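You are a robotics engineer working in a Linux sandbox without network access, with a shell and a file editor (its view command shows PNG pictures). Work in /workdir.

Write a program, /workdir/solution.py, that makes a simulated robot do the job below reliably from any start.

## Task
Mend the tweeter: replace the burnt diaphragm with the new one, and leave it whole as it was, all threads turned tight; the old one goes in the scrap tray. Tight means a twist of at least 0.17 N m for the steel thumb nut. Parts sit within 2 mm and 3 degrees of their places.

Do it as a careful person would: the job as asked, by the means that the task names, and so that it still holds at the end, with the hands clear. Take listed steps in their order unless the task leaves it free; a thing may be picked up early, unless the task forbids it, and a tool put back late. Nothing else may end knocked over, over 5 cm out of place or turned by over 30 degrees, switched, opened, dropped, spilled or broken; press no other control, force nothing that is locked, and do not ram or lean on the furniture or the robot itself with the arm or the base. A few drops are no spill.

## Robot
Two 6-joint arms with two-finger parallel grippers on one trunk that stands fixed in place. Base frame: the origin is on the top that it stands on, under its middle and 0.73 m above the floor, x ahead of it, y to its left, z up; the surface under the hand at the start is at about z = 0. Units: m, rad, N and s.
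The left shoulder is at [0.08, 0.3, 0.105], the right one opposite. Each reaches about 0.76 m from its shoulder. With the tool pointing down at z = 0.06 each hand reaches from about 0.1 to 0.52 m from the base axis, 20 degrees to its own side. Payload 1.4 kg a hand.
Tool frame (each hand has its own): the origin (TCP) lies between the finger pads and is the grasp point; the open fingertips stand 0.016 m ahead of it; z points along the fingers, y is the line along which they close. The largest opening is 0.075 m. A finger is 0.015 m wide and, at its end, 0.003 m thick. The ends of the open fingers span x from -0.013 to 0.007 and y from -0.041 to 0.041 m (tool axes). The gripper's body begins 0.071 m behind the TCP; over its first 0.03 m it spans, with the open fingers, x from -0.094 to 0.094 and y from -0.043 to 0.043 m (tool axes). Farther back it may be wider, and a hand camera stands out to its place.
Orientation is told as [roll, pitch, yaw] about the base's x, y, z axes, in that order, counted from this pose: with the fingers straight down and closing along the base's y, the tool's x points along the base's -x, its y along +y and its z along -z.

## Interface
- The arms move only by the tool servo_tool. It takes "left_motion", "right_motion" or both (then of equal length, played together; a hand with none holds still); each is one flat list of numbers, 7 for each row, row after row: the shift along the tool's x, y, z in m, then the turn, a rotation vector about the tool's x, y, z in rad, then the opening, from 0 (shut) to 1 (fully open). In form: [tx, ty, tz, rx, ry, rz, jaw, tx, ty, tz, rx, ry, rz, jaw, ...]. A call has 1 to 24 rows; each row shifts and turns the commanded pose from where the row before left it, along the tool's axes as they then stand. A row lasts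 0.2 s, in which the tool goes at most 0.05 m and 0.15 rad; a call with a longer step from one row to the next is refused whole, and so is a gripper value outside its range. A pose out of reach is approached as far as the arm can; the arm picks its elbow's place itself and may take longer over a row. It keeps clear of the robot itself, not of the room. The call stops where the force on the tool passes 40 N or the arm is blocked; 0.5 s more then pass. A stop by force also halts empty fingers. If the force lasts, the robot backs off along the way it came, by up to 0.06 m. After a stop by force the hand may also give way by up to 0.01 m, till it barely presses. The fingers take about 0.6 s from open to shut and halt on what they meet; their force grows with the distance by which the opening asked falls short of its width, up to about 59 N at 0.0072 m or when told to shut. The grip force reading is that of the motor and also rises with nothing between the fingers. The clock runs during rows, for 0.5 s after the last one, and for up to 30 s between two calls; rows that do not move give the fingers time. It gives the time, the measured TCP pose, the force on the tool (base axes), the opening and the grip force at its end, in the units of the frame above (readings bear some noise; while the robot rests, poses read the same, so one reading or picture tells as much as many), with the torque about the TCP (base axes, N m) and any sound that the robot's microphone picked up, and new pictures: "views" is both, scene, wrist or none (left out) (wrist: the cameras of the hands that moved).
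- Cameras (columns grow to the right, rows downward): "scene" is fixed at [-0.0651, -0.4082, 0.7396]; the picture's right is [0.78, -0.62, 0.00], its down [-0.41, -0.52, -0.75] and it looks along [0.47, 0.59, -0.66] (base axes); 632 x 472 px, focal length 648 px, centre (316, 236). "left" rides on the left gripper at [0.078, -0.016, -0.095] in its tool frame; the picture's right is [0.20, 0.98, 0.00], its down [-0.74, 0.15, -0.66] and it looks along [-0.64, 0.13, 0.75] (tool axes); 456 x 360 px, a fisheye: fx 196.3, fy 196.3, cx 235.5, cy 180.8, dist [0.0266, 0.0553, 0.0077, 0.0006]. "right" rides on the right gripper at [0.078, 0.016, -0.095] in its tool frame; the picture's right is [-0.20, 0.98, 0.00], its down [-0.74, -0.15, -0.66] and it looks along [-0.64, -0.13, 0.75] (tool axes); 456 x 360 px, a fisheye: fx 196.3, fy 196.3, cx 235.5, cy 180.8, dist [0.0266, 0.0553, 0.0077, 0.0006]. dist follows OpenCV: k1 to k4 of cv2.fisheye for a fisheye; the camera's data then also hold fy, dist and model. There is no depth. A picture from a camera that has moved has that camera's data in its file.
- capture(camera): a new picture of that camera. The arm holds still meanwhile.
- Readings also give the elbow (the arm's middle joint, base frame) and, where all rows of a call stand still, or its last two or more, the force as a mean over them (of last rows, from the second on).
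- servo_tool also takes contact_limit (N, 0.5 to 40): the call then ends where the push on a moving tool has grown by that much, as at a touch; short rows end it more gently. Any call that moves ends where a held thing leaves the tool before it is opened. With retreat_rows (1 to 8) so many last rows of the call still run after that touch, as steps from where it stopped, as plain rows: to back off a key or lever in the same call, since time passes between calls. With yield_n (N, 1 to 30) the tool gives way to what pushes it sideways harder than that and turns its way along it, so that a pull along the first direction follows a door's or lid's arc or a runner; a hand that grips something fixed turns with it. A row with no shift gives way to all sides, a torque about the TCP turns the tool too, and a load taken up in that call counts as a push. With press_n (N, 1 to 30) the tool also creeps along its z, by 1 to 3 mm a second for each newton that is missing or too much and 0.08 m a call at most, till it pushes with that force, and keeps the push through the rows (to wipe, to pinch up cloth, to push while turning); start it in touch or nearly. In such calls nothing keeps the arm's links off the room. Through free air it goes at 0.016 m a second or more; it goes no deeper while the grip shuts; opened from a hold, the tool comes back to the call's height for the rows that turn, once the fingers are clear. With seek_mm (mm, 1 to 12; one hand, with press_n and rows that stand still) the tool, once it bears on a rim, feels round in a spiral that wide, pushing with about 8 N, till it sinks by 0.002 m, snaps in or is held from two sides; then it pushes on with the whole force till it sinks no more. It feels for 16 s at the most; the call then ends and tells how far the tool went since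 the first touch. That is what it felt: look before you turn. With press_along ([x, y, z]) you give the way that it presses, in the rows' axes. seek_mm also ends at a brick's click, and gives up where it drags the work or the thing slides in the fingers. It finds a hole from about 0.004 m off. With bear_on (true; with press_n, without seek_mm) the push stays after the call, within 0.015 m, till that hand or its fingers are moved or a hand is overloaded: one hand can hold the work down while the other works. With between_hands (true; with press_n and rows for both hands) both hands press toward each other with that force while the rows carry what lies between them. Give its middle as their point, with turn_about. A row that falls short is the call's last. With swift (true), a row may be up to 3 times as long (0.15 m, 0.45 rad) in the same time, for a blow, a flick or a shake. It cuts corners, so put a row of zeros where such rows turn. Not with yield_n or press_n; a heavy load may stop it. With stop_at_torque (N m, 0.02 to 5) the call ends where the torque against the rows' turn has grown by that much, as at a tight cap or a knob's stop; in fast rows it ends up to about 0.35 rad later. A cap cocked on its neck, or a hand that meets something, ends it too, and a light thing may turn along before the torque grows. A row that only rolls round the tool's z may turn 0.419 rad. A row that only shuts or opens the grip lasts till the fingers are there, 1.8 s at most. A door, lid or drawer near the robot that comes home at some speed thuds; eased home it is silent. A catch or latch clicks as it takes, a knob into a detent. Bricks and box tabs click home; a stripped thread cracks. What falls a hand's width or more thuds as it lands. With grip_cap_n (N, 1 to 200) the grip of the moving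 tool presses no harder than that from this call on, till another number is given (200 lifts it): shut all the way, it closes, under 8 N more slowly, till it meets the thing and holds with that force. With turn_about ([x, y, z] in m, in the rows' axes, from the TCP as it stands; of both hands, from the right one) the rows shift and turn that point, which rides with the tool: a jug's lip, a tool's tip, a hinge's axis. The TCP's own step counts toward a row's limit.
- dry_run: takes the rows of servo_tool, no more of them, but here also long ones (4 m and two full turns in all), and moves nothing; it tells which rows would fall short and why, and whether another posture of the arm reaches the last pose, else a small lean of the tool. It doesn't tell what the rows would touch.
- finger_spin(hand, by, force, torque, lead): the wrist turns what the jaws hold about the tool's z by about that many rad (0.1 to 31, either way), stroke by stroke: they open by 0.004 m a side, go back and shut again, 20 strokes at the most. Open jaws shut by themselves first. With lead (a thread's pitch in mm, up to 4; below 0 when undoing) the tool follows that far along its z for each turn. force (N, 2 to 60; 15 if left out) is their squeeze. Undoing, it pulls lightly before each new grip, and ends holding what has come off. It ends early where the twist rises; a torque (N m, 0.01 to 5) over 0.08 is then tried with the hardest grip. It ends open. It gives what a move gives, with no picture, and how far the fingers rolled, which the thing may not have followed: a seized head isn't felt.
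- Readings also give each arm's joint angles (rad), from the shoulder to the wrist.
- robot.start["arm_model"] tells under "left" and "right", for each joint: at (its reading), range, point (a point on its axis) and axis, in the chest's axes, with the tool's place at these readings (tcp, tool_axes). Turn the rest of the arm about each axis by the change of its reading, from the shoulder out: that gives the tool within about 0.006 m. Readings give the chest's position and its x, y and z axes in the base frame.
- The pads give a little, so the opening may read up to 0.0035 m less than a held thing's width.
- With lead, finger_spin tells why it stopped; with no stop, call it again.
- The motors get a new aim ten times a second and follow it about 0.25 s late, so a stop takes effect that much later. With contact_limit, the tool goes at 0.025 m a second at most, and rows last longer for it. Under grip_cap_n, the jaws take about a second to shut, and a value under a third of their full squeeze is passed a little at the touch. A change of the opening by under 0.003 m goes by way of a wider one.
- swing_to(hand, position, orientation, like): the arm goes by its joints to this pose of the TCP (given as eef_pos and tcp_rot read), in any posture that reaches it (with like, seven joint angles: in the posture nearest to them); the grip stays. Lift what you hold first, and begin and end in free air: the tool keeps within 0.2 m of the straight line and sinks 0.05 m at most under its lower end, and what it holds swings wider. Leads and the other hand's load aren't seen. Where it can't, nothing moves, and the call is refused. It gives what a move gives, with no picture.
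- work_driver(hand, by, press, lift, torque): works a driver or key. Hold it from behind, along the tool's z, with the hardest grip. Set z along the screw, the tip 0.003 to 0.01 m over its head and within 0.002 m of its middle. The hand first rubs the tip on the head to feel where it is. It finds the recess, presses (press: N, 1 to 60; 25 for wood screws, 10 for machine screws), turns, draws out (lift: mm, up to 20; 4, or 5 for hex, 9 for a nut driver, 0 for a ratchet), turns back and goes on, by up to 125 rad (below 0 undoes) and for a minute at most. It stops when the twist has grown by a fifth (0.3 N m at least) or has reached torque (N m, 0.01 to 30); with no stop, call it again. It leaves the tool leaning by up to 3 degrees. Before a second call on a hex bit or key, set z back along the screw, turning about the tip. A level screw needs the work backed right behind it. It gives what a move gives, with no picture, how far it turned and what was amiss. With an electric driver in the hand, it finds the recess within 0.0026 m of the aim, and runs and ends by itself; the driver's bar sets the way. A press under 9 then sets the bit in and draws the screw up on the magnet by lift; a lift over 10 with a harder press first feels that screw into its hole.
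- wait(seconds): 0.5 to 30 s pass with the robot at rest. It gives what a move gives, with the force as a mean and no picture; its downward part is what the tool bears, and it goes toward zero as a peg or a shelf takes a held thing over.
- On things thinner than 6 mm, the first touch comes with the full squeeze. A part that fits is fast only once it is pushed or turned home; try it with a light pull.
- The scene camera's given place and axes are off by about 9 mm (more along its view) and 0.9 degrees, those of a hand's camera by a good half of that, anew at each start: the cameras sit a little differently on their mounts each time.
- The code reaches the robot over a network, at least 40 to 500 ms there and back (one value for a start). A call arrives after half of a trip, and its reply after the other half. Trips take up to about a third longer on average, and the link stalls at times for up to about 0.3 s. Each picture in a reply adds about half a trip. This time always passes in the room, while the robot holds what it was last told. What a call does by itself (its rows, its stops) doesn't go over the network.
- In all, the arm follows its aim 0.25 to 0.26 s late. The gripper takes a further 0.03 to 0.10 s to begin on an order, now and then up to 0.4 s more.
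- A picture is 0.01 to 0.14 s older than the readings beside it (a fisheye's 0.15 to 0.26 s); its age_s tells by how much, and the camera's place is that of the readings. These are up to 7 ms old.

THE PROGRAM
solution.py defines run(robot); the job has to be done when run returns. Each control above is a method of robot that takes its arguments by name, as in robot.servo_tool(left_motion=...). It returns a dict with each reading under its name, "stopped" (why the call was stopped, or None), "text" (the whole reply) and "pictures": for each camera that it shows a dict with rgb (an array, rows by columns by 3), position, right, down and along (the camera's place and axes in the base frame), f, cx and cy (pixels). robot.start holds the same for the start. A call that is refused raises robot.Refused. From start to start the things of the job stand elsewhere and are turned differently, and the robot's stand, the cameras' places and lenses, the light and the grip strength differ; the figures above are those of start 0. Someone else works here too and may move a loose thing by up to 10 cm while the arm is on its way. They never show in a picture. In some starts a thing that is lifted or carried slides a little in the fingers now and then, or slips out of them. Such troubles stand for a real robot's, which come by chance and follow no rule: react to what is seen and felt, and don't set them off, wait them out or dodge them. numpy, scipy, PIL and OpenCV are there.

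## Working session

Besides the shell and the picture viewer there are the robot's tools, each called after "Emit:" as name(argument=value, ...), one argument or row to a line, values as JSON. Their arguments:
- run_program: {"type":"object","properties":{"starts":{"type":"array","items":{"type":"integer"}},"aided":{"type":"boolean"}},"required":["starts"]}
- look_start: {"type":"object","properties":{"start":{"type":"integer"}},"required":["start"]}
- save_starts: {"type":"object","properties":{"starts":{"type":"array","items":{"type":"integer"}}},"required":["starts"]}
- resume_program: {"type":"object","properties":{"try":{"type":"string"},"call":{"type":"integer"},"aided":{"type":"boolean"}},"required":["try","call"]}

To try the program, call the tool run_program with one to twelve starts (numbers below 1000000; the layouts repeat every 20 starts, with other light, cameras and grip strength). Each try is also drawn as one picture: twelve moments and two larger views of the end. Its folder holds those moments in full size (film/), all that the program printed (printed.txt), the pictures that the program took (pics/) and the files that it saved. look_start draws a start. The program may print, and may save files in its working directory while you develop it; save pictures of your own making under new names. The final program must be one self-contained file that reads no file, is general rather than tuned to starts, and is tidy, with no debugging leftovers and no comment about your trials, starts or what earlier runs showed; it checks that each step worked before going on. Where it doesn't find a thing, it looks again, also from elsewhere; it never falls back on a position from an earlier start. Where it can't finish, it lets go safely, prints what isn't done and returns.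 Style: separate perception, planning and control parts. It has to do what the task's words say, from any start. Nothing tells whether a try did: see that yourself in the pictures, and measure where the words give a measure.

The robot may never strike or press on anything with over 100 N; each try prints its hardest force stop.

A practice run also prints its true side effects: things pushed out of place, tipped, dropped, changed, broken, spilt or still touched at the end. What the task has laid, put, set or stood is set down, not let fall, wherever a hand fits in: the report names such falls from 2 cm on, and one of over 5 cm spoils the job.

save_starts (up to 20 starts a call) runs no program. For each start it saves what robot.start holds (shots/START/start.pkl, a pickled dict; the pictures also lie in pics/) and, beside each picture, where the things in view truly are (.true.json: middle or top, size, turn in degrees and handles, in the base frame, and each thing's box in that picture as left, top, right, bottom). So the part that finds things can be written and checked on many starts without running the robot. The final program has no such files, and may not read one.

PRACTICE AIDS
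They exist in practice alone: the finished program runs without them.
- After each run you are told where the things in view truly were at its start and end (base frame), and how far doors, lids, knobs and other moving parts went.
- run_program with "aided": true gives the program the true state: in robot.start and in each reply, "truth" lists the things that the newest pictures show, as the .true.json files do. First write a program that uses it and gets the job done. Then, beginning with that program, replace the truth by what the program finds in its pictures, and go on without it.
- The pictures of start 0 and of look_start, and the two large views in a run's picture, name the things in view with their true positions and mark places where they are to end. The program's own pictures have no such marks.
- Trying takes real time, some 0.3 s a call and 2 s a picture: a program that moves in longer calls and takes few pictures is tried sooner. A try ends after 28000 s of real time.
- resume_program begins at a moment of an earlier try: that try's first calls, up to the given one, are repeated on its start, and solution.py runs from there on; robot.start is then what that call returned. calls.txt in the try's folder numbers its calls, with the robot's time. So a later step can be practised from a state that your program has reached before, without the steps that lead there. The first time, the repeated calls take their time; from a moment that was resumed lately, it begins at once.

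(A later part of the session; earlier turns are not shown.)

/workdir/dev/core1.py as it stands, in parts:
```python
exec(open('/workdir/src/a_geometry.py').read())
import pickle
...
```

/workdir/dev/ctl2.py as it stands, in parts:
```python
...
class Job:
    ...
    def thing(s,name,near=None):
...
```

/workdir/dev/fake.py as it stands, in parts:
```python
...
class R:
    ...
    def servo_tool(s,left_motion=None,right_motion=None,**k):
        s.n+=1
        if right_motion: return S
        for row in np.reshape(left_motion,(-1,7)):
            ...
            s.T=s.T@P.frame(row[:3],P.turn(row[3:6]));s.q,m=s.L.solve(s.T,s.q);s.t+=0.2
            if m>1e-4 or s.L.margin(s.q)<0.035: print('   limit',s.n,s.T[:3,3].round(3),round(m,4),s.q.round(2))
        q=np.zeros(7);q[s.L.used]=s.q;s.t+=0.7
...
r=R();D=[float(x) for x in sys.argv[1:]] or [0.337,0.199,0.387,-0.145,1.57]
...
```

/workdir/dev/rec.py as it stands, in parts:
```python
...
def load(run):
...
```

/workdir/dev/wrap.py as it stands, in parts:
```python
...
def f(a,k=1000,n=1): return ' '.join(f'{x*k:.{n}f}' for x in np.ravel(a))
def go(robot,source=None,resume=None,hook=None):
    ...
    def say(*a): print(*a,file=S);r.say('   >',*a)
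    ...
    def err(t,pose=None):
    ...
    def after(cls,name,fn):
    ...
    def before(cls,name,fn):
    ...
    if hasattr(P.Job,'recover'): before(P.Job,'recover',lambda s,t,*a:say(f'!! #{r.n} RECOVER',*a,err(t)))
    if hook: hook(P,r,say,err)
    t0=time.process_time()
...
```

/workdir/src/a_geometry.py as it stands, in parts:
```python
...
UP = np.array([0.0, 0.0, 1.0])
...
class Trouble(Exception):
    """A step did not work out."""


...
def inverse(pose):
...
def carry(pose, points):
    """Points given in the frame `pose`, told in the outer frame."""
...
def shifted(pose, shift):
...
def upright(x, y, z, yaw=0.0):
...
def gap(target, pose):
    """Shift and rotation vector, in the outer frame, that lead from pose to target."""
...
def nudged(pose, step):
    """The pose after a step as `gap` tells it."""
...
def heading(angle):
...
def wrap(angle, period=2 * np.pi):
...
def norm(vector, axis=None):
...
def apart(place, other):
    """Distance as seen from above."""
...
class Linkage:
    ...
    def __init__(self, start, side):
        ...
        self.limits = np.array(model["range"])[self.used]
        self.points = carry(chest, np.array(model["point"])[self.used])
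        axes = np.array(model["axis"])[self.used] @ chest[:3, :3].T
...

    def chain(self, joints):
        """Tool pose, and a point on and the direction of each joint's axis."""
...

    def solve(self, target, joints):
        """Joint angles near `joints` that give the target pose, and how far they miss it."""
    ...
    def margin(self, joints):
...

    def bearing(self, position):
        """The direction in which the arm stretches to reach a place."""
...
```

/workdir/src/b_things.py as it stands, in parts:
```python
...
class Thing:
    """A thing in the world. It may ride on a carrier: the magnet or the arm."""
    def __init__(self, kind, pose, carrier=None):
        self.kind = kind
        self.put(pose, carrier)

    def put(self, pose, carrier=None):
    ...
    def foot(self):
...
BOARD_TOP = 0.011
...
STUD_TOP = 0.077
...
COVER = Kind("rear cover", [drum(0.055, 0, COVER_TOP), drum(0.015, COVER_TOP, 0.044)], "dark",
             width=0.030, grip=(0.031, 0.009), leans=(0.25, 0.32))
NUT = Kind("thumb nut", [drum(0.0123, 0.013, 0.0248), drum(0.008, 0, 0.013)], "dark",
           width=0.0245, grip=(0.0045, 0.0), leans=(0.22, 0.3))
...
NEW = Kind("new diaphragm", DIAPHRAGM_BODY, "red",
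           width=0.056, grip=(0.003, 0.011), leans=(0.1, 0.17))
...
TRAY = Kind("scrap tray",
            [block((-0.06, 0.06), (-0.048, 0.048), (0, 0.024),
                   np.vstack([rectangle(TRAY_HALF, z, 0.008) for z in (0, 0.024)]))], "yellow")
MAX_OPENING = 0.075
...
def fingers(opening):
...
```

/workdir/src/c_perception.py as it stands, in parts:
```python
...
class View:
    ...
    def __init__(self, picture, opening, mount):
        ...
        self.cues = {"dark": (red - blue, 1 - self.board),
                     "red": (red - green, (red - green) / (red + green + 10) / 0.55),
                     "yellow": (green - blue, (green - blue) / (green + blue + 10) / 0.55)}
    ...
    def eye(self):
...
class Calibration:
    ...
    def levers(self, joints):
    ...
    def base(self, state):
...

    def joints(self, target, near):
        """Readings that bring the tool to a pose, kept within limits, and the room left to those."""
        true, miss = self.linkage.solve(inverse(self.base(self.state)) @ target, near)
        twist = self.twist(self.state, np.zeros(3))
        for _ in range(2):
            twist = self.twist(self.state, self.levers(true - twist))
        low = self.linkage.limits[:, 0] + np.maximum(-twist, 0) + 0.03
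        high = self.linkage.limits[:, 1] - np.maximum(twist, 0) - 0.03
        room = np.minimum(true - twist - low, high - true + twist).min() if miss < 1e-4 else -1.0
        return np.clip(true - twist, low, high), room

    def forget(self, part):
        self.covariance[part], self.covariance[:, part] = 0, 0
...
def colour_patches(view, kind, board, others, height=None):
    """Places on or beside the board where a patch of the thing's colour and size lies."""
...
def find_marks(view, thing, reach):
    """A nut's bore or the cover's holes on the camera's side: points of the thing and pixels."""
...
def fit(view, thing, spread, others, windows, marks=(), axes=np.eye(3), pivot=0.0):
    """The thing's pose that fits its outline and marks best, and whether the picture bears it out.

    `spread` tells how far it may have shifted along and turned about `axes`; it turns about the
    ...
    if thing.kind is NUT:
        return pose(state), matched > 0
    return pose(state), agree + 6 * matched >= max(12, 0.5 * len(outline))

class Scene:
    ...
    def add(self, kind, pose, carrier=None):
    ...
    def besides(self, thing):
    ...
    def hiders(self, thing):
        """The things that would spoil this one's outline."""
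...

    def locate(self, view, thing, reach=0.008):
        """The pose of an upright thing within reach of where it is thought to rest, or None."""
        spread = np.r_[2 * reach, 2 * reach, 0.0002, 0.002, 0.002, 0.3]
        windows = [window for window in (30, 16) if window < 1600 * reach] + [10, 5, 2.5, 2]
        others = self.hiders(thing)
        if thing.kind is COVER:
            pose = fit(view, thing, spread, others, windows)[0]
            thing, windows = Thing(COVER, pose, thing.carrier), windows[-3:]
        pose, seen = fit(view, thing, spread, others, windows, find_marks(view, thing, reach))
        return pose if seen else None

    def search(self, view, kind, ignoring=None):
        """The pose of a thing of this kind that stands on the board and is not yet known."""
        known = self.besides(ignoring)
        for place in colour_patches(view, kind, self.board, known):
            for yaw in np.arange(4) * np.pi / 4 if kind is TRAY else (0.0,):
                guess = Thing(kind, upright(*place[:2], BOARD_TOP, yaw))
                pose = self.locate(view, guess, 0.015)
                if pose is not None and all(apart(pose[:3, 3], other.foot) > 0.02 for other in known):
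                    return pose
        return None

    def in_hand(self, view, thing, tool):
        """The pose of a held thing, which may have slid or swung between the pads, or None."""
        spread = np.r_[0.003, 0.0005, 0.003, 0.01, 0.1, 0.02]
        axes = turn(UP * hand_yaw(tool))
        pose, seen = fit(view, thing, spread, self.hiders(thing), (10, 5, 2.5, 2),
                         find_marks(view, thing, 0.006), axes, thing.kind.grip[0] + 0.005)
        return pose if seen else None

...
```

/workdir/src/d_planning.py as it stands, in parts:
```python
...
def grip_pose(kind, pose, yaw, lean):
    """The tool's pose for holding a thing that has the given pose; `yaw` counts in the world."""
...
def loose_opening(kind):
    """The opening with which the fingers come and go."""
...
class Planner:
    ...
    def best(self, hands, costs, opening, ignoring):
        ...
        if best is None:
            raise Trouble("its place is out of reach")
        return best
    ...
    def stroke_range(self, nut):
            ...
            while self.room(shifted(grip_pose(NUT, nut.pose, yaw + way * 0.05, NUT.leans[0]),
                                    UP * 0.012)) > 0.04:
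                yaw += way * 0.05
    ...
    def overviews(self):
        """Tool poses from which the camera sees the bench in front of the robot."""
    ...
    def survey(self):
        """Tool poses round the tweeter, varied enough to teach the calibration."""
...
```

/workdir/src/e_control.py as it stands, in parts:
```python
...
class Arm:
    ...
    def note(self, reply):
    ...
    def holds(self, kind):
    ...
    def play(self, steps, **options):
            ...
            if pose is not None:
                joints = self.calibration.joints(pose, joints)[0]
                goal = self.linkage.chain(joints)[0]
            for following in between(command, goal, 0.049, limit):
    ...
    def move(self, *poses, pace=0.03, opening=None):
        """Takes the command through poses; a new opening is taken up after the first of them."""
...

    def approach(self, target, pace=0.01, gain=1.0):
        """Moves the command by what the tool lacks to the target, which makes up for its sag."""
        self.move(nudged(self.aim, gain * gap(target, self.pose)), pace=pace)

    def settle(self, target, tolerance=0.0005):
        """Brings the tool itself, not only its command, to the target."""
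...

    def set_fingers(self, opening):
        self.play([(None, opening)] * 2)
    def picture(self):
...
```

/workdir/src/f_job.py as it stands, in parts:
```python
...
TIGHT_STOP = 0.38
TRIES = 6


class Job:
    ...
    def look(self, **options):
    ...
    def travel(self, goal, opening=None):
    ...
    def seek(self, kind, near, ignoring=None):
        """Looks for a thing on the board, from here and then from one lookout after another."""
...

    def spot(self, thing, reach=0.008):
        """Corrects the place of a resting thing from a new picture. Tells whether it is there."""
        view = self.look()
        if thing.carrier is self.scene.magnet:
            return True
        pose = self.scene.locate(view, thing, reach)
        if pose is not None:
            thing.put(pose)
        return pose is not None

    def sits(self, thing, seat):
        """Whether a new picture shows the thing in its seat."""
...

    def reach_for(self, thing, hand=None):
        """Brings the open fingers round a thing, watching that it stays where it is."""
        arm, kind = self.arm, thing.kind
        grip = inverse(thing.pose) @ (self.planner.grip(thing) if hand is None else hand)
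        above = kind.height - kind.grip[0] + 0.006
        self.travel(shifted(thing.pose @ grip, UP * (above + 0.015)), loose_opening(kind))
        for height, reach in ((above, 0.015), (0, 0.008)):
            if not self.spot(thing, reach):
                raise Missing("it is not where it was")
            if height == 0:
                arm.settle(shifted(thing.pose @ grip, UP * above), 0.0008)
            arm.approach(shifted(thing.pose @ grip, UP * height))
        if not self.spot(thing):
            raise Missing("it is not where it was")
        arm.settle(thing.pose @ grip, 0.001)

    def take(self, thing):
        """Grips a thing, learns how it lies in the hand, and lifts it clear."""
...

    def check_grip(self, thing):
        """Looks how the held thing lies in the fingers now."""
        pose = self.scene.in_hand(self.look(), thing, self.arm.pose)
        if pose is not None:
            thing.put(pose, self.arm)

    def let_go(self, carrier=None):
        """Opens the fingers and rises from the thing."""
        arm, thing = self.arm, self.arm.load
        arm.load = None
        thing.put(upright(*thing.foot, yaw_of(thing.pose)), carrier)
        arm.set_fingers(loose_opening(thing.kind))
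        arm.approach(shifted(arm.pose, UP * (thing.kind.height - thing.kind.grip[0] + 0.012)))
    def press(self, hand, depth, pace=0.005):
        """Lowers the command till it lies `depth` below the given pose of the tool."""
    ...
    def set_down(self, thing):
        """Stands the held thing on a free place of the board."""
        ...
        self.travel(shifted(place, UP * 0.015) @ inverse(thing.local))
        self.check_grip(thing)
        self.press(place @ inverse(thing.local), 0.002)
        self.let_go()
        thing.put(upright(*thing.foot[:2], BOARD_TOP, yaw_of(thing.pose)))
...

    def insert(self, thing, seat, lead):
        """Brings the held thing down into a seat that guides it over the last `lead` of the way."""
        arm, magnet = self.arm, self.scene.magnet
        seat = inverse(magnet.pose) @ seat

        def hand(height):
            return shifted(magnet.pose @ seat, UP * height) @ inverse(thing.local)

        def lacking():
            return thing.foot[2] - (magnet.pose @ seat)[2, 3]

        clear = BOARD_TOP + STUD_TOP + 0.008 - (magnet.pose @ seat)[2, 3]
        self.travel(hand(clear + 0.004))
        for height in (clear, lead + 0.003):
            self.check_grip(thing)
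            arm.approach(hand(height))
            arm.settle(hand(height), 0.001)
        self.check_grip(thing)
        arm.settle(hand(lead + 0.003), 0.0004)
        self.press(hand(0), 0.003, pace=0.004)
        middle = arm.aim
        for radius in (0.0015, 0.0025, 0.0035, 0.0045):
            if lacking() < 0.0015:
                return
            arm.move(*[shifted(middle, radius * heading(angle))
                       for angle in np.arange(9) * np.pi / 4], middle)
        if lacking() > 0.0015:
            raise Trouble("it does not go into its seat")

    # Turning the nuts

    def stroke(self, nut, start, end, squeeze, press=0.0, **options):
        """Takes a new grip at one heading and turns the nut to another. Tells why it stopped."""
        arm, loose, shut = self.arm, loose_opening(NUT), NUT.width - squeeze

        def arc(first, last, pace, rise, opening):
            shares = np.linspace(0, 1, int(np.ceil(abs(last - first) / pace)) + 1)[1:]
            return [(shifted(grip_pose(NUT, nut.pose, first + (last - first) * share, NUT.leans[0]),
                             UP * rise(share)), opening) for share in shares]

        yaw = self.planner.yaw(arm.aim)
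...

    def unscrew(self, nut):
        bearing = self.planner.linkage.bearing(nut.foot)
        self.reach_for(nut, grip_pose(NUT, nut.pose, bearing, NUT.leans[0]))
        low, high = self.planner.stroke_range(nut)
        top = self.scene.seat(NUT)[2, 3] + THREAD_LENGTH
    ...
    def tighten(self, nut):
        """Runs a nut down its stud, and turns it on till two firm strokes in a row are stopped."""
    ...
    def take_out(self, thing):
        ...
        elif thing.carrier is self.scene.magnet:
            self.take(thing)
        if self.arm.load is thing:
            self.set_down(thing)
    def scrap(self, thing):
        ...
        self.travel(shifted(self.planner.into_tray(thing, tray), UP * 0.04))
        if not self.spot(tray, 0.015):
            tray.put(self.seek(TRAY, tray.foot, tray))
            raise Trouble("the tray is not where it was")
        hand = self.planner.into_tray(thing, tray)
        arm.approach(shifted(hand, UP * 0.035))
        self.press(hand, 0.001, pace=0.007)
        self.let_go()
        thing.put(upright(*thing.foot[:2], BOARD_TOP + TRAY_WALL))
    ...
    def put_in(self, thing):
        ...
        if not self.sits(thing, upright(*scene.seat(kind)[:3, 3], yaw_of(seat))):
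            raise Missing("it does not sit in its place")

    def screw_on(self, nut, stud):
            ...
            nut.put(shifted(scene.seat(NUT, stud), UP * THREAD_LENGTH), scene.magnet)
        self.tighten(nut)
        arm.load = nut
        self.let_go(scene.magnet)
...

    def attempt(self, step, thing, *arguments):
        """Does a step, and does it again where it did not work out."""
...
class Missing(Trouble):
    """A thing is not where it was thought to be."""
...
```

```bash
cd /workdir; python3 - <<'E'
def sub(p,a,b,new):
    s=open(p).read();i=s.index(a);j=s.index(b,i) if b else len(s);open(p,'w').write(s[:i]+new+s[j:])
def rep(p,a,b):
    s=open(p).read();assert a in s,a;open(p,'w').write(s.replace(a,b))
A,B,C,D,E_,F=['src/'+x for x in ('a_geometry.py','b_things.py','c_perception.py','d_planning.py','e_control.py','f_job.py')]
sub(A,'    def solve(self','    def bearing(','''    def solve(self, target, joints, low=-np.inf, high=np.inf):
        """Joint angles near `joints` that give the target pose, and how far they miss it.

        Where the bounds do not allow the pose, its turn gives way rather than its place.
        """
        joints, weights = np.clip(joints, low, high), np.repeat((1.0, 0.03), 3)
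        for _ in range(40):
            pose, points, axes = self.chain(joints)
            error = gap(target, pose) * weights
            slopes = np.hstack([np.cross(axes, pose[:3, 3] - points), axes]) * weights
            free = np.ones(6, bool)
            for _ in range(3):
                used = slopes * free[:, None]
                step = np.linalg.solve(used @ used.T + 1e-7 * np.eye(6), used @ error)
                free &= ~((joints <= low) & (step < 0) | (joints >= high) & (step > 0))
            if np.abs(step).max() < 1e-6:
                break
            joints = np.clip(joints + step * min(1.0, 0.3 / np.abs(step).max()), low, high)
        return joints, norm(error)

''')
rep(A,'''        self.points = carry(chest''','''        self.limits[2, 0] = max(self.limits[2, 0], 0.5)  # A stretched elbow spoils the force reading.
        self.points = carry(chest''')
rep(A,'''    """A step did not work out."""
''','''    """A step did not work out."""
''')
sub(C,'    def joints(self','    def forget(','''    def joints(self, target, near):
        """The readings that bring the tool to a pose or near it, and their room to the limits."""
        target, joints = inverse(self.base(self.state)) @ target, near
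        for _ in range(2):
            twist = self.twist(self.state, self.levers(joints))
            low = self.linkage.limits[:, 0] + np.maximum(twist, 0) + 0.03
            high = self.linkage.limits[:, 1] + np.minimum(twist, 0) - 0.03
            true, miss = self.linkage.solve(target, joints + twist, low, high)
            joints = true - twist
        return joints, np.minimum(true - low, high - true).min() - miss

''')
rep(C,'(red + green + 10) / 0.55','(red + green + 10) / 0.38')
rep(C,'''    """The thing's pose that fits its outline and marks best, and whether the picture bears it out.
''','''    """The thing's pose that fits its outline and marks best, and the share that bears it out.
''')
rep(C,'''        return pose(state), matched > 0
    return pose(state), agree + 6 * matched >= max(12, 0.5 * len(outline))''','''        return pose(state), float(matched)
    return pose(state), (agree + 6 * matched) / max(len(outline), 24)''')
sub(C,'    def locate(self','    def search(','''    def locate(self, view, thing, reach=0.008):
        """The pose of a thing that rests within reach of where it is thought to be, or None."""
        spread = np.r_[2 * reach, 2 * reach, 0.0002, 0.002, 0.002, 0.3]
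        windows = [window for window in (30, 16) if window < 1600 * reach] + [10, 5, 2.5, 2]
        others, guesses = self.hiders(thing), [thing]
        if thing.kind is TRAY:
            guesses = [Thing(TRAY, thing.pose @ upright(0, 0, 0, turned))
                       for turned in np.arange(4) * np.pi / 4]
        elif thing.kind is COVER:
            guesses = [Thing(COVER, fit(view, thing, spread, others, windows)[0], thing.carrier)]
            windows = windows[-3:]
        pose, support = max((fit(view, guess, spread, others, windows, find_marks(view, guess, reach))
                             for guess in guesses), key=lambda result: result[1])
        return pose if support >= 0.55 else None

''')
sub(C,'    def search(','    def in_hand(','''    def search(self, view, kind, ignoring=None):
        """The pose of a thing of this kind that stands on the board and is not yet known."""
        known = self.besides(ignoring)
        for place in colour_patches(view, kind, self.board, known):
            guess = Thing(kind, upright(*place[:2], BOARD_TOP))
            pose = self.locate(view, guess, 0.015)
            if pose is not None and all(apart(pose[:3, 3], other.foot) > 0.02 for other in known):
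                return pose
        return None

''')
rep(C,'''        pose, seen = fit(view, thing, spread, self.hiders(thing), (10, 5, 2.5, 2),
                         find_marks(view, thing, 0.006), axes, thing.kind.grip[0] + 0.005)
        return pose if seen else None''','''        pose, support = fit(view, thing, spread, self.hiders(thing), (10, 5, 2.5, 2),
                            find_marks(view, thing, 0.008), axes, thing.kind.grip[0] + 0.005)
        return pose if support >= 0.5 else None''')
rep(C,"spread = np.r_[0.003, 0.0005, 0.003, 0.01, 0.1, 0.02]","spread = np.r_[0.001, 0.0005, 0.003, 0.01, 0.05, 0.02]")
rep(B,"        self.kind = kind\n","        self.kind, self.lost = kind, False\n")
rep(D,'''                                    UP * 0.012)) > 0.04:''','''                                    UP * 0.012)) > 0.03:''')
rep(E_,'''                joints = self.calibration.joints(pose, joints)[0]
''','''                joints, room = self.calibration.joints(pose, joints)
                if room < -0.008:
                    raise Trouble("the way leads out of the arm's reach")
''')
sub(E_,'    def settle(','    def set_fingers(','''    def descend(self, target, heights):
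        """Lowers the tool in steps above a pose, always making up for most of what it is off.

        It never turns back on the way, so the joints' friction keeps its sense.
        """
        above = self.pose[2, 3] - target[2, 3]
        for height in heights:
            off = gap(shifted(target, UP * above), self.pose)
            off[2] = min(off[2] * 0.7, (above - height) / 2) / 0.7
            self.move(shifted(nudged(self.aim, 0.7 * off), UP * (height - above)), pace=0.006)
            above = height

    def settle(self, target, tolerance=0.001):
        """Brings the tool itself, not only its command, to the target."""
        for _ in range(3):
            error = gap(target, self.pose)
            if norm(error[:2]) < tolerance and abs(error[2]) < 0.0012 and norm(error[3:]) < 0.015:
                break
            self.approach(target)

''')
rep(E_,'def approach(self, target, pace=0.01, gain=1.0):','def approach(self, target, pace=0.01):')
rep(E_,'gain * gap(target, self.pose)','gap(target, self.pose)')
sub(F,'    def reach_for(','    def take(','''    def reach_for(self, thing, hand=None):
        """Brings the open fingers round a thing, watching that it stays where it is."""
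        arm, kind = self.arm, thing.kind
        grip = inverse(thing.pose) @ (self.planner.grip(thing) if hand is None else hand)
        above = kind.height - kind.grip[0] + 0.005
        self.travel(shifted(thing.pose @ grip, UP * (above + 0.015)), loose_opening(kind))
        self.spot(thing, 0.015)
        arm.approach(shifted(thing.pose @ grip, UP * (above + 0.005)))
        self.spot(thing)
        arm.descend(thing.pose @ grip, (above, 0.005, 0.0))
        self.spot(thing)
        arm.settle(thing.pose @ grip, 0.0012)

''')
sub(F,'    def spot(','    def sits(','''    def spot(self, thing, reach=0.008):
        """Corrects the place of a loose thing from a new picture."""
        view = self.look()
        if thing.carrier is not self.scene.magnet:
            pose = self.scene.locate(view, thing, reach)
            if pose is None:
                thing.lost = True
                raise Trouble(f"the {thing.kind.name} is not where it was")
            thing.put(pose)

''')
sub(F,'    def check_grip(','    def let_go(','''    def check_grip(self, thing):
        """Looks how the held thing lies in the fingers. Tells whether it is as it was taken."""
        pose = self.scene.in_hand(self.look(), thing, self.arm.pose)
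        if pose is None:
            return False
        change = gap(pose, thing.pose)
        steady = norm(change[:3]) < 0.002 and norm(change[3:5]) < 0.05
        if thing.kind is COVER or not steady:
            thing.put(pose, self.arm)
        return steady

''')
rep(F,'''        if not self.spot(thing):
            raise Missing("it does not stand where it was set down")
''','''        self.spot(thing)
''')
sub(F,'    def insert(','    # Turning the nuts','''    def insert(self, thing, seat, lead):
        """Brings the held thing down into a seat that guides it over the last `lead` of the way."""
        arm, magnet = self.arm, self.scene.magnet
        clear = BOARD_TOP + STUD_TOP + 0.01 - seat[2, 3]
        seat = inverse(magnet.pose) @ seat

        def hand(offset=0.0):
            return shifted(magnet.pose @ seat, offset) @ inverse(thing.local)

        def lacking():
            return arm.pose[2, 3] - hand()[2, 3]

        self.travel(hand(UP * (clear + 0.006)))
        if not self.check_grip(thing):
            raise Trouble("it has slid in the fingers")
        if clear > lead + 0.02:
            arm.descend(hand(), (clear - 0.002, lead + 0.018))
        for offset in SEARCH_PATTERN:
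            arm.approach(hand(offset + UP * (lead + 0.012)))
            if not self.check_grip(thing):
                raise Trouble("it has slid in the fingers")
            arm.descend(hand(offset), lead + np.array([0.008, 0.005, 0.002, -0.004]))
            if lacking() > lead - 0.0025:
                arm.move(shifted(arm.aim, -UP * 0.003))
            if lacking() < lead - 0.0025:
                break
        else:
            raise Trouble("it does not find its seat")
        for _ in range(5):
            if lacking() > 0.008:
                arm.descend(hand(), (0.007,))
            arm.move(shifted(arm.aim, -UP * (lacking() + 0.001)), pace=0.004)
            for _ in range(2):
                if lacking() < 0.0013:
                    return
                self.wiggle()
            if lacking() < 0.0013:
                return
            arm.approach(hand(UP * 0.011))
            self.check_grip(thing)
        raise Trouble("it does not go down into its seat")

    def wiggle(self):
        """Works the held thing round and to and fro, a little beyond the joints' friction."""
        middle = self.arm.aim
        outward = heading(self.planner.linkage.bearing(middle[:3, 3]))
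        self.arm.move(*[nudged(middle, np.r_[0.004 * np.sin(phase) * outward
                                             + 0.0025 * np.cos(phase) * np.cross(UP, outward),
                                             0.02 * np.sin(2 * phase) * UP])
                        for phase in np.arange(12) * np.pi / 6], middle)

''')
rep(F,'''        if not self.spot(tray, 0.015):
            tray.put(self.seek(TRAY, tray.foot, tray))
            raise Trouble("the tray is not where it was")
''','''        self.spot(tray, 0.015)
''')
rep(F,"        self.take(thing)\n        self.travel(shifted(self.planner.into_tray","        self.take(thing)\n        self.travel(shifted(self.planner.into_tray")
rep(F,"        self.press(hand, 0.001, pace=0.007)\n","        self.check_grip(thing)\n        self.press(hand, 0.001, pace=0.007)\n") if 0 else None
rep(F,'''            raise Missing("it does not sit in its place")''','''            raise Trouble("it does not sit in its place")''')
rep(F,'''        self.tighten(nut)
        arm.load = nut''','''        else:
            self.reach_for_nut(nut)
        self.tighten(nut)
        arm.load = nut''')
rep(F,'''    def unscrew(self, nut):
        bearing = self.planner.linkage.bearing(nut.foot)
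        self.reach_for(nut, grip_pose(NUT, nut.pose, bearing, NUT.leans[0]))
''','''    def reach_for_nut(self, nut):
        bearing = self.planner.linkage.bearing(nut.foot)
        self.reach_for(nut, grip_pose(NUT, nut.pose, bearing, NUT.leans[0]))

    def unscrew(self, nut):
        self.reach_for_nut(nut)
''')
sub(F,'    def attempt(',None,'''    def recover(self, thing, trouble):
        """Frees the hand after a mishap: what it still holds is set down, all else is sought anew."""
        arm = self.arm
        print(f"{thing.kind.name}: {trouble}")
        if arm.load and arm.holds(thing.kind):
            return
        if arm.load:
            thing.put(upright(*thing.foot[:2], BOARD_TOP))
        arm.load, thing.lost = None, True
        arm.set_fingers(max(arm.asked, loose_opening(thing.kind)))

    def attempt(self, step, thing, *arguments):
        """Does a step, and does it again where it did not work out."""
        for _ in range(TRIES):
            try:
                if self.arm.load:
                    self.set_down(self.arm.load)
                for lost in [other for other in self.scene.things if other.lost]:
                    lost.put(self.seek(lost.kind, lost.foot, lost))
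                    lost.lost = False
                return step(thing, *arguments)
            except Trouble as trouble:
                self.recover(thing, trouble)
        raise Trouble(f"the {thing.kind.name} could not be handled")

    def steps(self):
        scene = self.scene
        (cover, cap, burnt), nuts = self.survey()
        new = scene.add(NEW, self.seek(NEW, scene.magnet.foot))
        self.tray = scene.add(TRAY, self.seek(TRAY, scene.magnet.foot))
        return ([(self.take_out, thing) for thing in nuts + [cover, cap]] + [(self.scrap, burnt)]
                + [(self.put_in, thing) for thing in (new, cap, cover)]
                + [(self.screw_on, nut, stud) for stud, nut in enumerate(nuts)])

    def run(self):
        for step in self.steps():
            self.attempt(*step)
        self.travel(self.planner.overviews()[0], MAX_OPENING)


def run(robot):
    Job(robot).run()
''')
rep(F,'raise Missing(','raise Trouble(')
rep(F,"TRIES = 6\n","TRIES = 6\nSEARCH_PATTERN = [np.zeros(3)] * 2 + [0.0013 * heading(turned * np.pi / 3) for turned in (0, 3, 1, 4, 2, 5)]\n")
p='dev/wrap.py'
rep(p,"    if hook: hook(","""    def dump(s,*a):
        sc=s.scene;c=sc.calibration
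        pickle.dump(dict(n=r.n,state=c.state,cov=c.covariance,board=sc.board,magnet=sc.magnet.pose,turns=sc.stud_turns,command=s.arm.command,asked=s.arm.asked,
            things=[(t.kind.name,t.local,None if t.carrier is None else 'magnet' if t.carrier is sc.magnet else 'arm',getattr(t,'lost',False)) for t in sc.things]),open(f'state{r.n}.pkl','wb'))
    before(P.Job,'attempt',dump);P.dump=dump
    if hasattr(P.Job,'wiggle'): after(P.Job,'wiggle',lambda s,res:say(f'#{r.n} wiggle',f(s.arm.load.foot[2]),err(s.arm.load)))
    if hasattr(P.Arm,'descend'): after(P.Arm,'descend',lambda s,res,T,h:say(f'#{r.n} descend',f(s.pose[:3,3]-T[:3,3]),err(s.load)) if s.load else None)
    if hook: hook(""")
open(p,'a').write('''
def restore(P,r,job,run,n):
    """Gives a fresh job the beliefs that an earlier try had after call n."""
    from rec import load
    D=pickle.load(open(f'/workdir/runs/{run}/state{n}.pkl','rb'));L=load(run)[:n+1];sc=job.scene;c=sc.calibration;a=job.arm
    for nm,kw,rep in L[1:]: pickle.dump((nm,kw,rep),r.f);r.note(rep)
    r.n=n;r.old=[];c.state,c.covariance=D['state'],D['cov'];sc.board=D['board'];sc.magnet=P.Thing(P.MAGNET,D['magnet']);sc.stud_turns=D['turns']
    a.note([x[2] for x in L if 'left_opening' in x[2]][-1]);a.command,a.asked=D['command'],D['asked']
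    K={k.name:k for k in (P.COVER,P.CAP,P.BURNT,P.NUT,P.NEW,P.TRAY)}
    for name,local,carrier,lost in D['things']:
        t=sc.add(K[name],local);t.carrier={None:None,'magnet':sc.magnet,'arm':a}[carrier];t.lost=lost
        if carrier=='arm': a.load=t
        if t.kind is P.TRAY: job.tray=t
''')
rep('dev/fake.py',"s.L.margin(s.q)<0.035","np.minimum(s.q-s.L.limits[:,0],s.L.limits[:,1]-s.q).min()<0.02")
E
python3 dev/build.py; python3 dev/fake.py 0.432 0.174 0.36 -0.068 0.1 2>&1 | tail -12;  python3 dev/fake.py | grep -i "burnt\|limit\|rror\|Trou"
mkdir -p /tmp/w && cd /tmp/w && cat > x.py <<'E'
import sys; sys.path.insert(0,'/workdir/dev')
import wrap,shutil
def hook(P,r,say,err):
    old=P.Job.check_grip
    def check(s,thing):
        old(s,thing)
        if r.n>=253: P.dump(s);raise SystemExit
    P.Job.check_grip=check
try: wrap.go(None,open('/workdir/runs/010_start0/prog_used.py').read(),('010_start0',253),hook)
except SystemExit: shutil.copy('state253.pkl','/workdir/runs/010_start0/');print('ok')
E
python3 x.py
```

```text
new diaphragm [0.364 0.065 0.066] yaw 0.00 lean 0.10 clear 7.1 room 0.36 0.06s
damper cap [0.259 0.185 0.03 ] yaw -0.26 lean 0.12 clear 16.1 room 0.68 0.06s
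damper cap [0.364 0.065 0.078] yaw -0.00 lean 0.12 clear 8.0 room 0.34 0.03s
rear cover [0.345 0.282 0.058] yaw -0.00 lean 0.25 clear 92.7 room 0.69 0.04s
rear cover [0.363 0.065 0.094] yaw -0.00 lean 0.25 clear 10.5 room 0.42 0.03s
thumb nut [0.336 0.181 0.032] yaw -1.31 lean 0.22 clear 18.0 room 0.68 0.06s
thumb nut [0.408 0.066 0.102] yaw -0.52 lean 0.22 clear 14.7 room 0.33 0.04s
thumb nut [0.255 0.11  0.032] yaw -0.52 lean 0.22 clear 14.3 room 0.77 0.09s
thumb nut [0.344 0.104 0.102] yaw -0.79 lean 0.22 clear 12.6 room 0.45 0.05s
thumb nut [0.256 0.021 0.032] yaw -1.05 lean 0.22 clear 16.0 room 0.73 0.10s
thumb nut [0.346 0.03  0.102] yaw -1.57 lean 0.22 clear 14.6 room 0.31 0.06s
345 667.3000000000144 33.25798201560974
burnt diaphragm [0.363 0.065 0.066] yaw -0.00 lean 0.15 clear 5.4 room 0.41 0.07s
burnt diaphragm [ 0.381 -0.142  0.036] yaw -0.52 lean 0.45 clear 11.0 room 0.27 0.74s
burnt diaphragm [ 0.381 -0.142  0.036] yaw -0.52 lean 0.45 clear 11.0 room 0.27 0.82s
ok
```

```bash
cd /workdir && ls src dev runs | head -80 && wc -l src/*.py && cat src/a_*.py src/b_*.py
```

```text
dev:
__pycache__
base.py
build.py
core1.py
ctl1.py
ctl2.py
exp008.py
fake.py
jl.py
kin.py
lag.py
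mont.py
pic.py
pics.py
poses.pkl
prog.py
rec.py
sq.py
study1.py
study2.py
study3.py
study4.py
study5.py
sv.py
t1.py
t2.py
t3.py
t4.py
tq.py
vis0.py
wrap.py

runs:
002_start0
003_start0
003_start1
003_start5
004_start0
005_start0
006_start0
006_start1
006_start13
006_start5
007_start0
007_start2
007_start3
007_start6
008_start0
009_start10
009_start11
009_start12
009_start14
009_start15
009_start16
009_start17
009_start18
009_start4
009_start7
009_start8
009_start9
010_start0
010_start10
010_start14
010_start18
011_start0

src:
a_geometry.py
b_things.py
c_perception.py
d_planning.py
e_control.py
f_job.py
  155 src/a_geometry.py
  150 src/b_things.py
  532 src/c_perception.py
  159 src/d_planning.py
  105 src/e_control.py
  364 src/f_job.py
 1465 total
import cv2
import numpy as np
from scipy import ndimage
from scipy.spatial import ConvexHull
from scipy.spatial.transform import Rotation

UP = np.array([0.0, 0.0, 1.0])
TOOL_DOWN = np.diag([-1.0, 1.0, -1.0])


class Trouble(Exception):
    """A step did not work out."""


def turn(vector):
    """Rotation matrix of a rotation vector."""
    return cv2.Rodrigues(np.asarray(vector, float))[0]


def turn_vector(matrix):
    """Rotation vector of a rotation matrix."""
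    return Rotation.from_matrix(matrix).as_rotvec()


def frame(position=(0, 0, 0), axes=None):
    """Homogeneous matrix of a place and its axes."""
    result = np.eye(4)
    result[:3, 3] = position
    if axes is not None:
        u, _, v = np.linalg.svd(axes)
        result[:3, :3] = u @ v
    return result


def inverse(pose):
    result = np.eye(4)
    result[:3, :3] = pose[:3, :3].T
    result[:3, 3] = -pose[:3, :3].T @ pose[:3, 3]
    return result


def carry(pose, points):
    """Points given in the frame `pose`, told in the outer frame."""
    return np.asarray(points) @ pose[:3, :3].T + pose[:3, 3]


def shifted(pose, shift):
    result = pose.copy()
    result[:3, 3] += shift
    return result


def upright(x, y, z, yaw=0.0):
    return frame((x, y, z), turn(UP * yaw))


def gap(target, pose):
    """Shift and rotation vector, in the outer frame, that lead from pose to target."""
    return np.r_[target[:3, 3] - pose[:3, 3], turn_vector(target[:3, :3] @ pose[:3, :3].T)]


def nudged(pose, step):
    """The pose after a step as `gap` tells it."""
    result = shifted(pose, step[:3])
    result[:3, :3] = turn(step[3:]) @ pose[:3, :3]
    return result


def hand_pose(position, yaw, lean=0.0):
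    """Tool pose with the fingers down; `lean` tips them away from the camera's side."""
    return frame(position, turn(UP * yaw) @ turn((0, -lean, 0)) @ TOOL_DOWN)


def hand_yaw(pose):
    return np.arctan2(-pose[0, 1], pose[1, 1])


def yaw_of(pose):
    return np.arctan2(pose[1, 0], pose[0, 0])


def between(start, end, pace, turn_pace):
    """Even steps from one pose to another, the latter included."""
    step = gap(end, start)
    count = int(np.ceil(max(norm(step[:3]) / pace, norm(step[3:]) / turn_pace, 1)))
    return [nudged(start, step * i / count) for i in range(1, count + 1)]


def heading(angle):
    return np.array([np.cos(angle), np.sin(angle), 0.0])


def wrap(angle, period=2 * np.pi):
    return (angle + period / 2) % period - period / 2


def norm(vector, axis=None):
    return np.linalg.norm(vector, axis=axis)


def apart(place, other):
    """Distance as seen from above."""
    return norm(np.asarray(place)[..., :2] - np.asarray(other)[..., :2], -1)


class Linkage:
    """The arm's nominal kinematics, over its six real joints."""

    def __init__(self, start, side):
        model = start["arm_model"][side]
        chest = frame(start["chest position"], np.array(start["chest axes"]).T)
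        self.used = [i for i, axis in enumerate(model["axis"]) if norm(axis) > 0.5]
        self.home = np.array(model["at"])[self.used]
        self.limits = np.array(model["range"])[self.used]
        self.limits[2, 0] = max(self.limits[2, 0], 0.5)  # A stretched elbow spoils the force reading.
        self.points = carry(chest, np.array(model["point"])[self.used])
        axes = np.array(model["axis"])[self.used] @ chest[:3, :3].T
        self.axes = axes / norm(axes, 1)[:, None]
        self.tool = chest @ frame(model["tcp"], np.array(model["tool_axes"]).T)

    def chain(self, joints):
        """Tool pose, and a point on and the direction of each joint's axis."""
        pose, points, axes = np.eye(4), [], []
        for point, axis, angle in zip(self.points, self.axes, joints - self.home):
            points.append(carry(pose, point))
            axes.append(pose[:3, :3] @ axis)
            step = np.eye(4)
            step[:3, :3] = turn(axis * angle)
            step[:3, 3] = point - step[:3, :3] @ point
            pose = pose @ step
        return pose @ self.tool, np.array(points), np.array(axes)

    def solve(self, target, joints, low=-np.inf, high=np.inf):
        """Joint angles near `joints` that give the target pose, and how far they miss it.

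        Where the bounds do not allow the pose, its turn gives way rather than its place.
        """
        joints, weights = np.clip(joints, low, high), np.repeat((1.0, 0.03), 3)
        for _ in range(40):
            pose, points, axes = self.chain(joints)
            error = gap(target, pose) * weights
            slopes = np.hstack([np.cross(axes, pose[:3, 3] - points), axes]) * weights
            free = np.ones(6, bool)
            for _ in range(3):
                used = slopes * free[:, None]
                step = np.linalg.solve(used @ used.T + 1e-7 * np.eye(6), used @ error)
                free &= ~((joints <= low) & (step < 0) | (joints >= high) & (step > 0))
            if np.abs(step).max() < 1e-6:
                break
            joints = np.clip(joints + step * min(1.0, 0.3 / np.abs(step).max()), low, high)
        return joints, norm(error)

    def bearing(self, position):
        """The direction in which the arm stretches to reach a place."""
        return np.arctan2(position[1] - self.points[0][1], position[0] - self.points[0][0])


# ---------------------------------------------------------------------------------------------
# What is known of the things: sizes in metres, each from its foot
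# ---------------------------------------------------------------------------------------------

class Solid:
    """A convex body. `rim` rows hold a point, its outward normal and the rim's direction."""

    def __init__(self, corners, rim=()):
        self.corners = np.asarray(corners, float)
        self.planes = np.unique(ConvexHull(self.corners).equations.round(9), axis=0)
        self.rim = np.reshape(rim, (-1, 9))

    def distance(self, points):
        return (points @ self.planes[:, :3].T + self.planes[:, 3]).max(axis=-1)

    def crossed(self, eye, rays, length=np.inf):
        """Which rays from the eye meet the body within `length` times their own length."""
        slope = rays @ self.planes[:, :3].T
        slope = np.where(np.abs(slope) < 1e-12, 1e-12, slope)
        meeting = -(self.planes[:, :3] @ eye + self.planes[:, 3]) / slope
        entry = np.where(slope < 0, meeting, 0).max(axis=-1)
        return entry < np.where(slope > 0, meeting, length).min(axis=-1)


def circle(radius, z, centre=(0, 0)):
    count = max(16, int(radius * 1500))
    angles = np.arange(count) * 2 * np.pi / count
    outward = np.c_[np.cos(angles), np.sin(angles), np.zeros(count)]
    return np.hstack([np.r_[centre, z] + radius * outward, outward, np.cross(UP, outward)])


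def rectangle(half, z, corner):
    rows = []
    for quarter in range(4):
        outward = heading(quarter * np.pi / 2)
        along = np.cross(UP, outward)
        reach = half[1 - quarter % 2] - corner
        rows += [np.r_[outward * half[quarter % 2] + along * step + UP * z, outward, along]
                 for step in np.linspace(-reach, reach, int(reach / 0.004))]
    return np.array(rows)


def drum(radius, low, high, centre=(0, 0)):
    rim = np.vstack([circle(radius, low, centre), circle(radius, high, centre)])
    return Solid(rim[:, :3], rim)


def block(x_range, y_range, z_range, rim=()):
    return Solid([(x, y, z) for x in x_range for y in y_range for z in z_range], rim)


def placed(pose, rim):
    axes = pose[:3, :3].T
    return np.hstack([carry(pose, rim[:, :3]), rim[:, 3:6] @ axes, rim[:, 6:] @ axes])


class Kind:
    """A sort of thing: its bodies, those that show its colour, and how the fingers take it.

    `grip` holds the fingertips' height over its foot, and how far beyond the TCP its axis crosses
    the middle of the pads. `leans` lists the hand's leans that suit it, the best first.
    """

    def __init__(self, name, solids, colour, coloured=None, width=0.0, grip=None, leans=()):
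        self.name, self.solids, self.colour, self.coloured = name, solids, colour, coloured or solids
        self.width, self.grip, self.leans = width, grip, leans
        self.outline = np.vstack([solid.rim for solid in self.coloured])
        self.points = np.vstack([solid.rim[:, :3] for solid in solids])
        self.radius = norm(self.points[:, :2], 1).max()
        self.height = self.points[:, 2].max()


class Thing:
    """A thing in the world. It may ride on a carrier: the magnet or the arm."""

    def __init__(self, kind, pose, carrier=None):
        self.kind, self.lost = kind, False
        self.put(pose, carrier)

    def put(self, pose, carrier=None):
        self.carrier = carrier
        self.local = pose if carrier is None else inverse(carrier.pose) @ pose

    @property
    def pose(self):
        return self.local if self.carrier is None else self.carrier.pose @ self.local

    @property
    def foot(self):
        return self.pose[:3, 3]

    @property
    def points(self):
        return carry(self.pose, self.kind.points)

    def crossed(self, eye, points, length=np.inf, solids=None):
        back = inverse(self.pose)
        eye, points = carry(back, eye), carry(back, points)
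        return np.any([solid.crossed(eye, points - eye, length)
                       for solid in solids or self.kind.solids], 0)


BOARD_TOP = 0.011
BOARD_HALF = np.array([0.1626, 0.368])
BOARD_RIM = rectangle(BOARD_HALF, 0.0, 0.04)

PLATE_TOP = 0.036
CAP_SEAT = 0.048
COVER_TOP = 0.029
STUD_TOP = 0.077
STUD_ANGLES = np.arange(3) * 2 * np.pi / 3
STUD_PLACES = np.array([0.043 * heading(angle) for angle in STUD_ANGLES])
THREAD_PITCH = 0.0008
THREAD_LENGTH = 0.0048
TRAY_HALF = np.array([0.06, 0.048])
TRAY_WALL = 0.004
POLE_HEIGHT = 0.005

MAGNET_BODY = [drum(0.056, 0.006, 0.027), drum(0.053, 0.027, PLATE_TOP)]
STUDS = [drum(0.0026, PLATE_TOP, STUD_TOP, place[:2]) for place in STUD_PLACES]
MAGNET = Kind("magnet", MAGNET_BODY + STUDS, "dark", MAGNET_BODY)
COVER = Kind("rear cover", [drum(0.055, 0, COVER_TOP), drum(0.015, COVER_TOP, 0.044)], "dark",
             width=0.030, grip=(0.031, 0.009), leans=(0.25, 0.32))
NUT = Kind("thumb nut", [drum(0.0123, 0.013, 0.0248), drum(0.008, 0, 0.013)], "dark",
           width=0.0245, grip=(0.0045, 0.0), leans=(0.22, 0.3))
CAP = Kind("damper cap", [drum(0.0275, 0, 0.0115)], "yellow", [drum(0.0277, 0.0092, 0.0107)],
           width=0.055, grip=(0.0028, 0.011), leans=(0.12, 0.2))
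DIAPHRAGM_BODY = [drum(0.028, 0.0003, 0.012), drum(0.021, 0.012, 0.018)]
NEW = Kind("new diaphragm", DIAPHRAGM_BODY, "red",
           width=0.056, grip=(0.003, 0.011), leans=(0.1, 0.17))
BURNT = Kind("burnt diaphragm", DIAPHRAGM_BODY, "dark",
             width=0.056, grip=(0.003, 0.011), leans=(0.15, 0.22))
TRAY = Kind("scrap tray",
            [block((-0.06, 0.06), (-0.048, 0.048), (0, 0.024),
                   np.vstack([rectangle(TRAY_HALF, z, 0.008) for z in (0, 0.024)]))], "yellow")

MAX_OPENING = 0.075
FINGERTIP = np.array([0.0038, 0.0022, 0.016])
FINGER = np.array([(0.006, -0.001, 0.018), (0.006, 0.005, 0.018), (-0.008, -0.001, 0.018),
                   (-0.008, 0.005, 0.018), (0.007, -0.001, -0.06), (0.005, 0.026, -0.052),
                   (-0.08, -0.001, -0.06), (-0.08, 0.026, -0.052), (0.005, 0.026, -0.075),
                   (0.005, -0.001, -0.075)])
PALM = block((-0.1, 0), (-0.066, 0.066), (-0.3, -0.064))
CAMERA = block((0.06, 0.098), (-0.036, 0.004), (-0.115, -0.08))


def fingers(opening):
    return [Solid((FINGER + (0, opening / 2, 0)) * (1, side, 1)) for side in (1, -1)]
```

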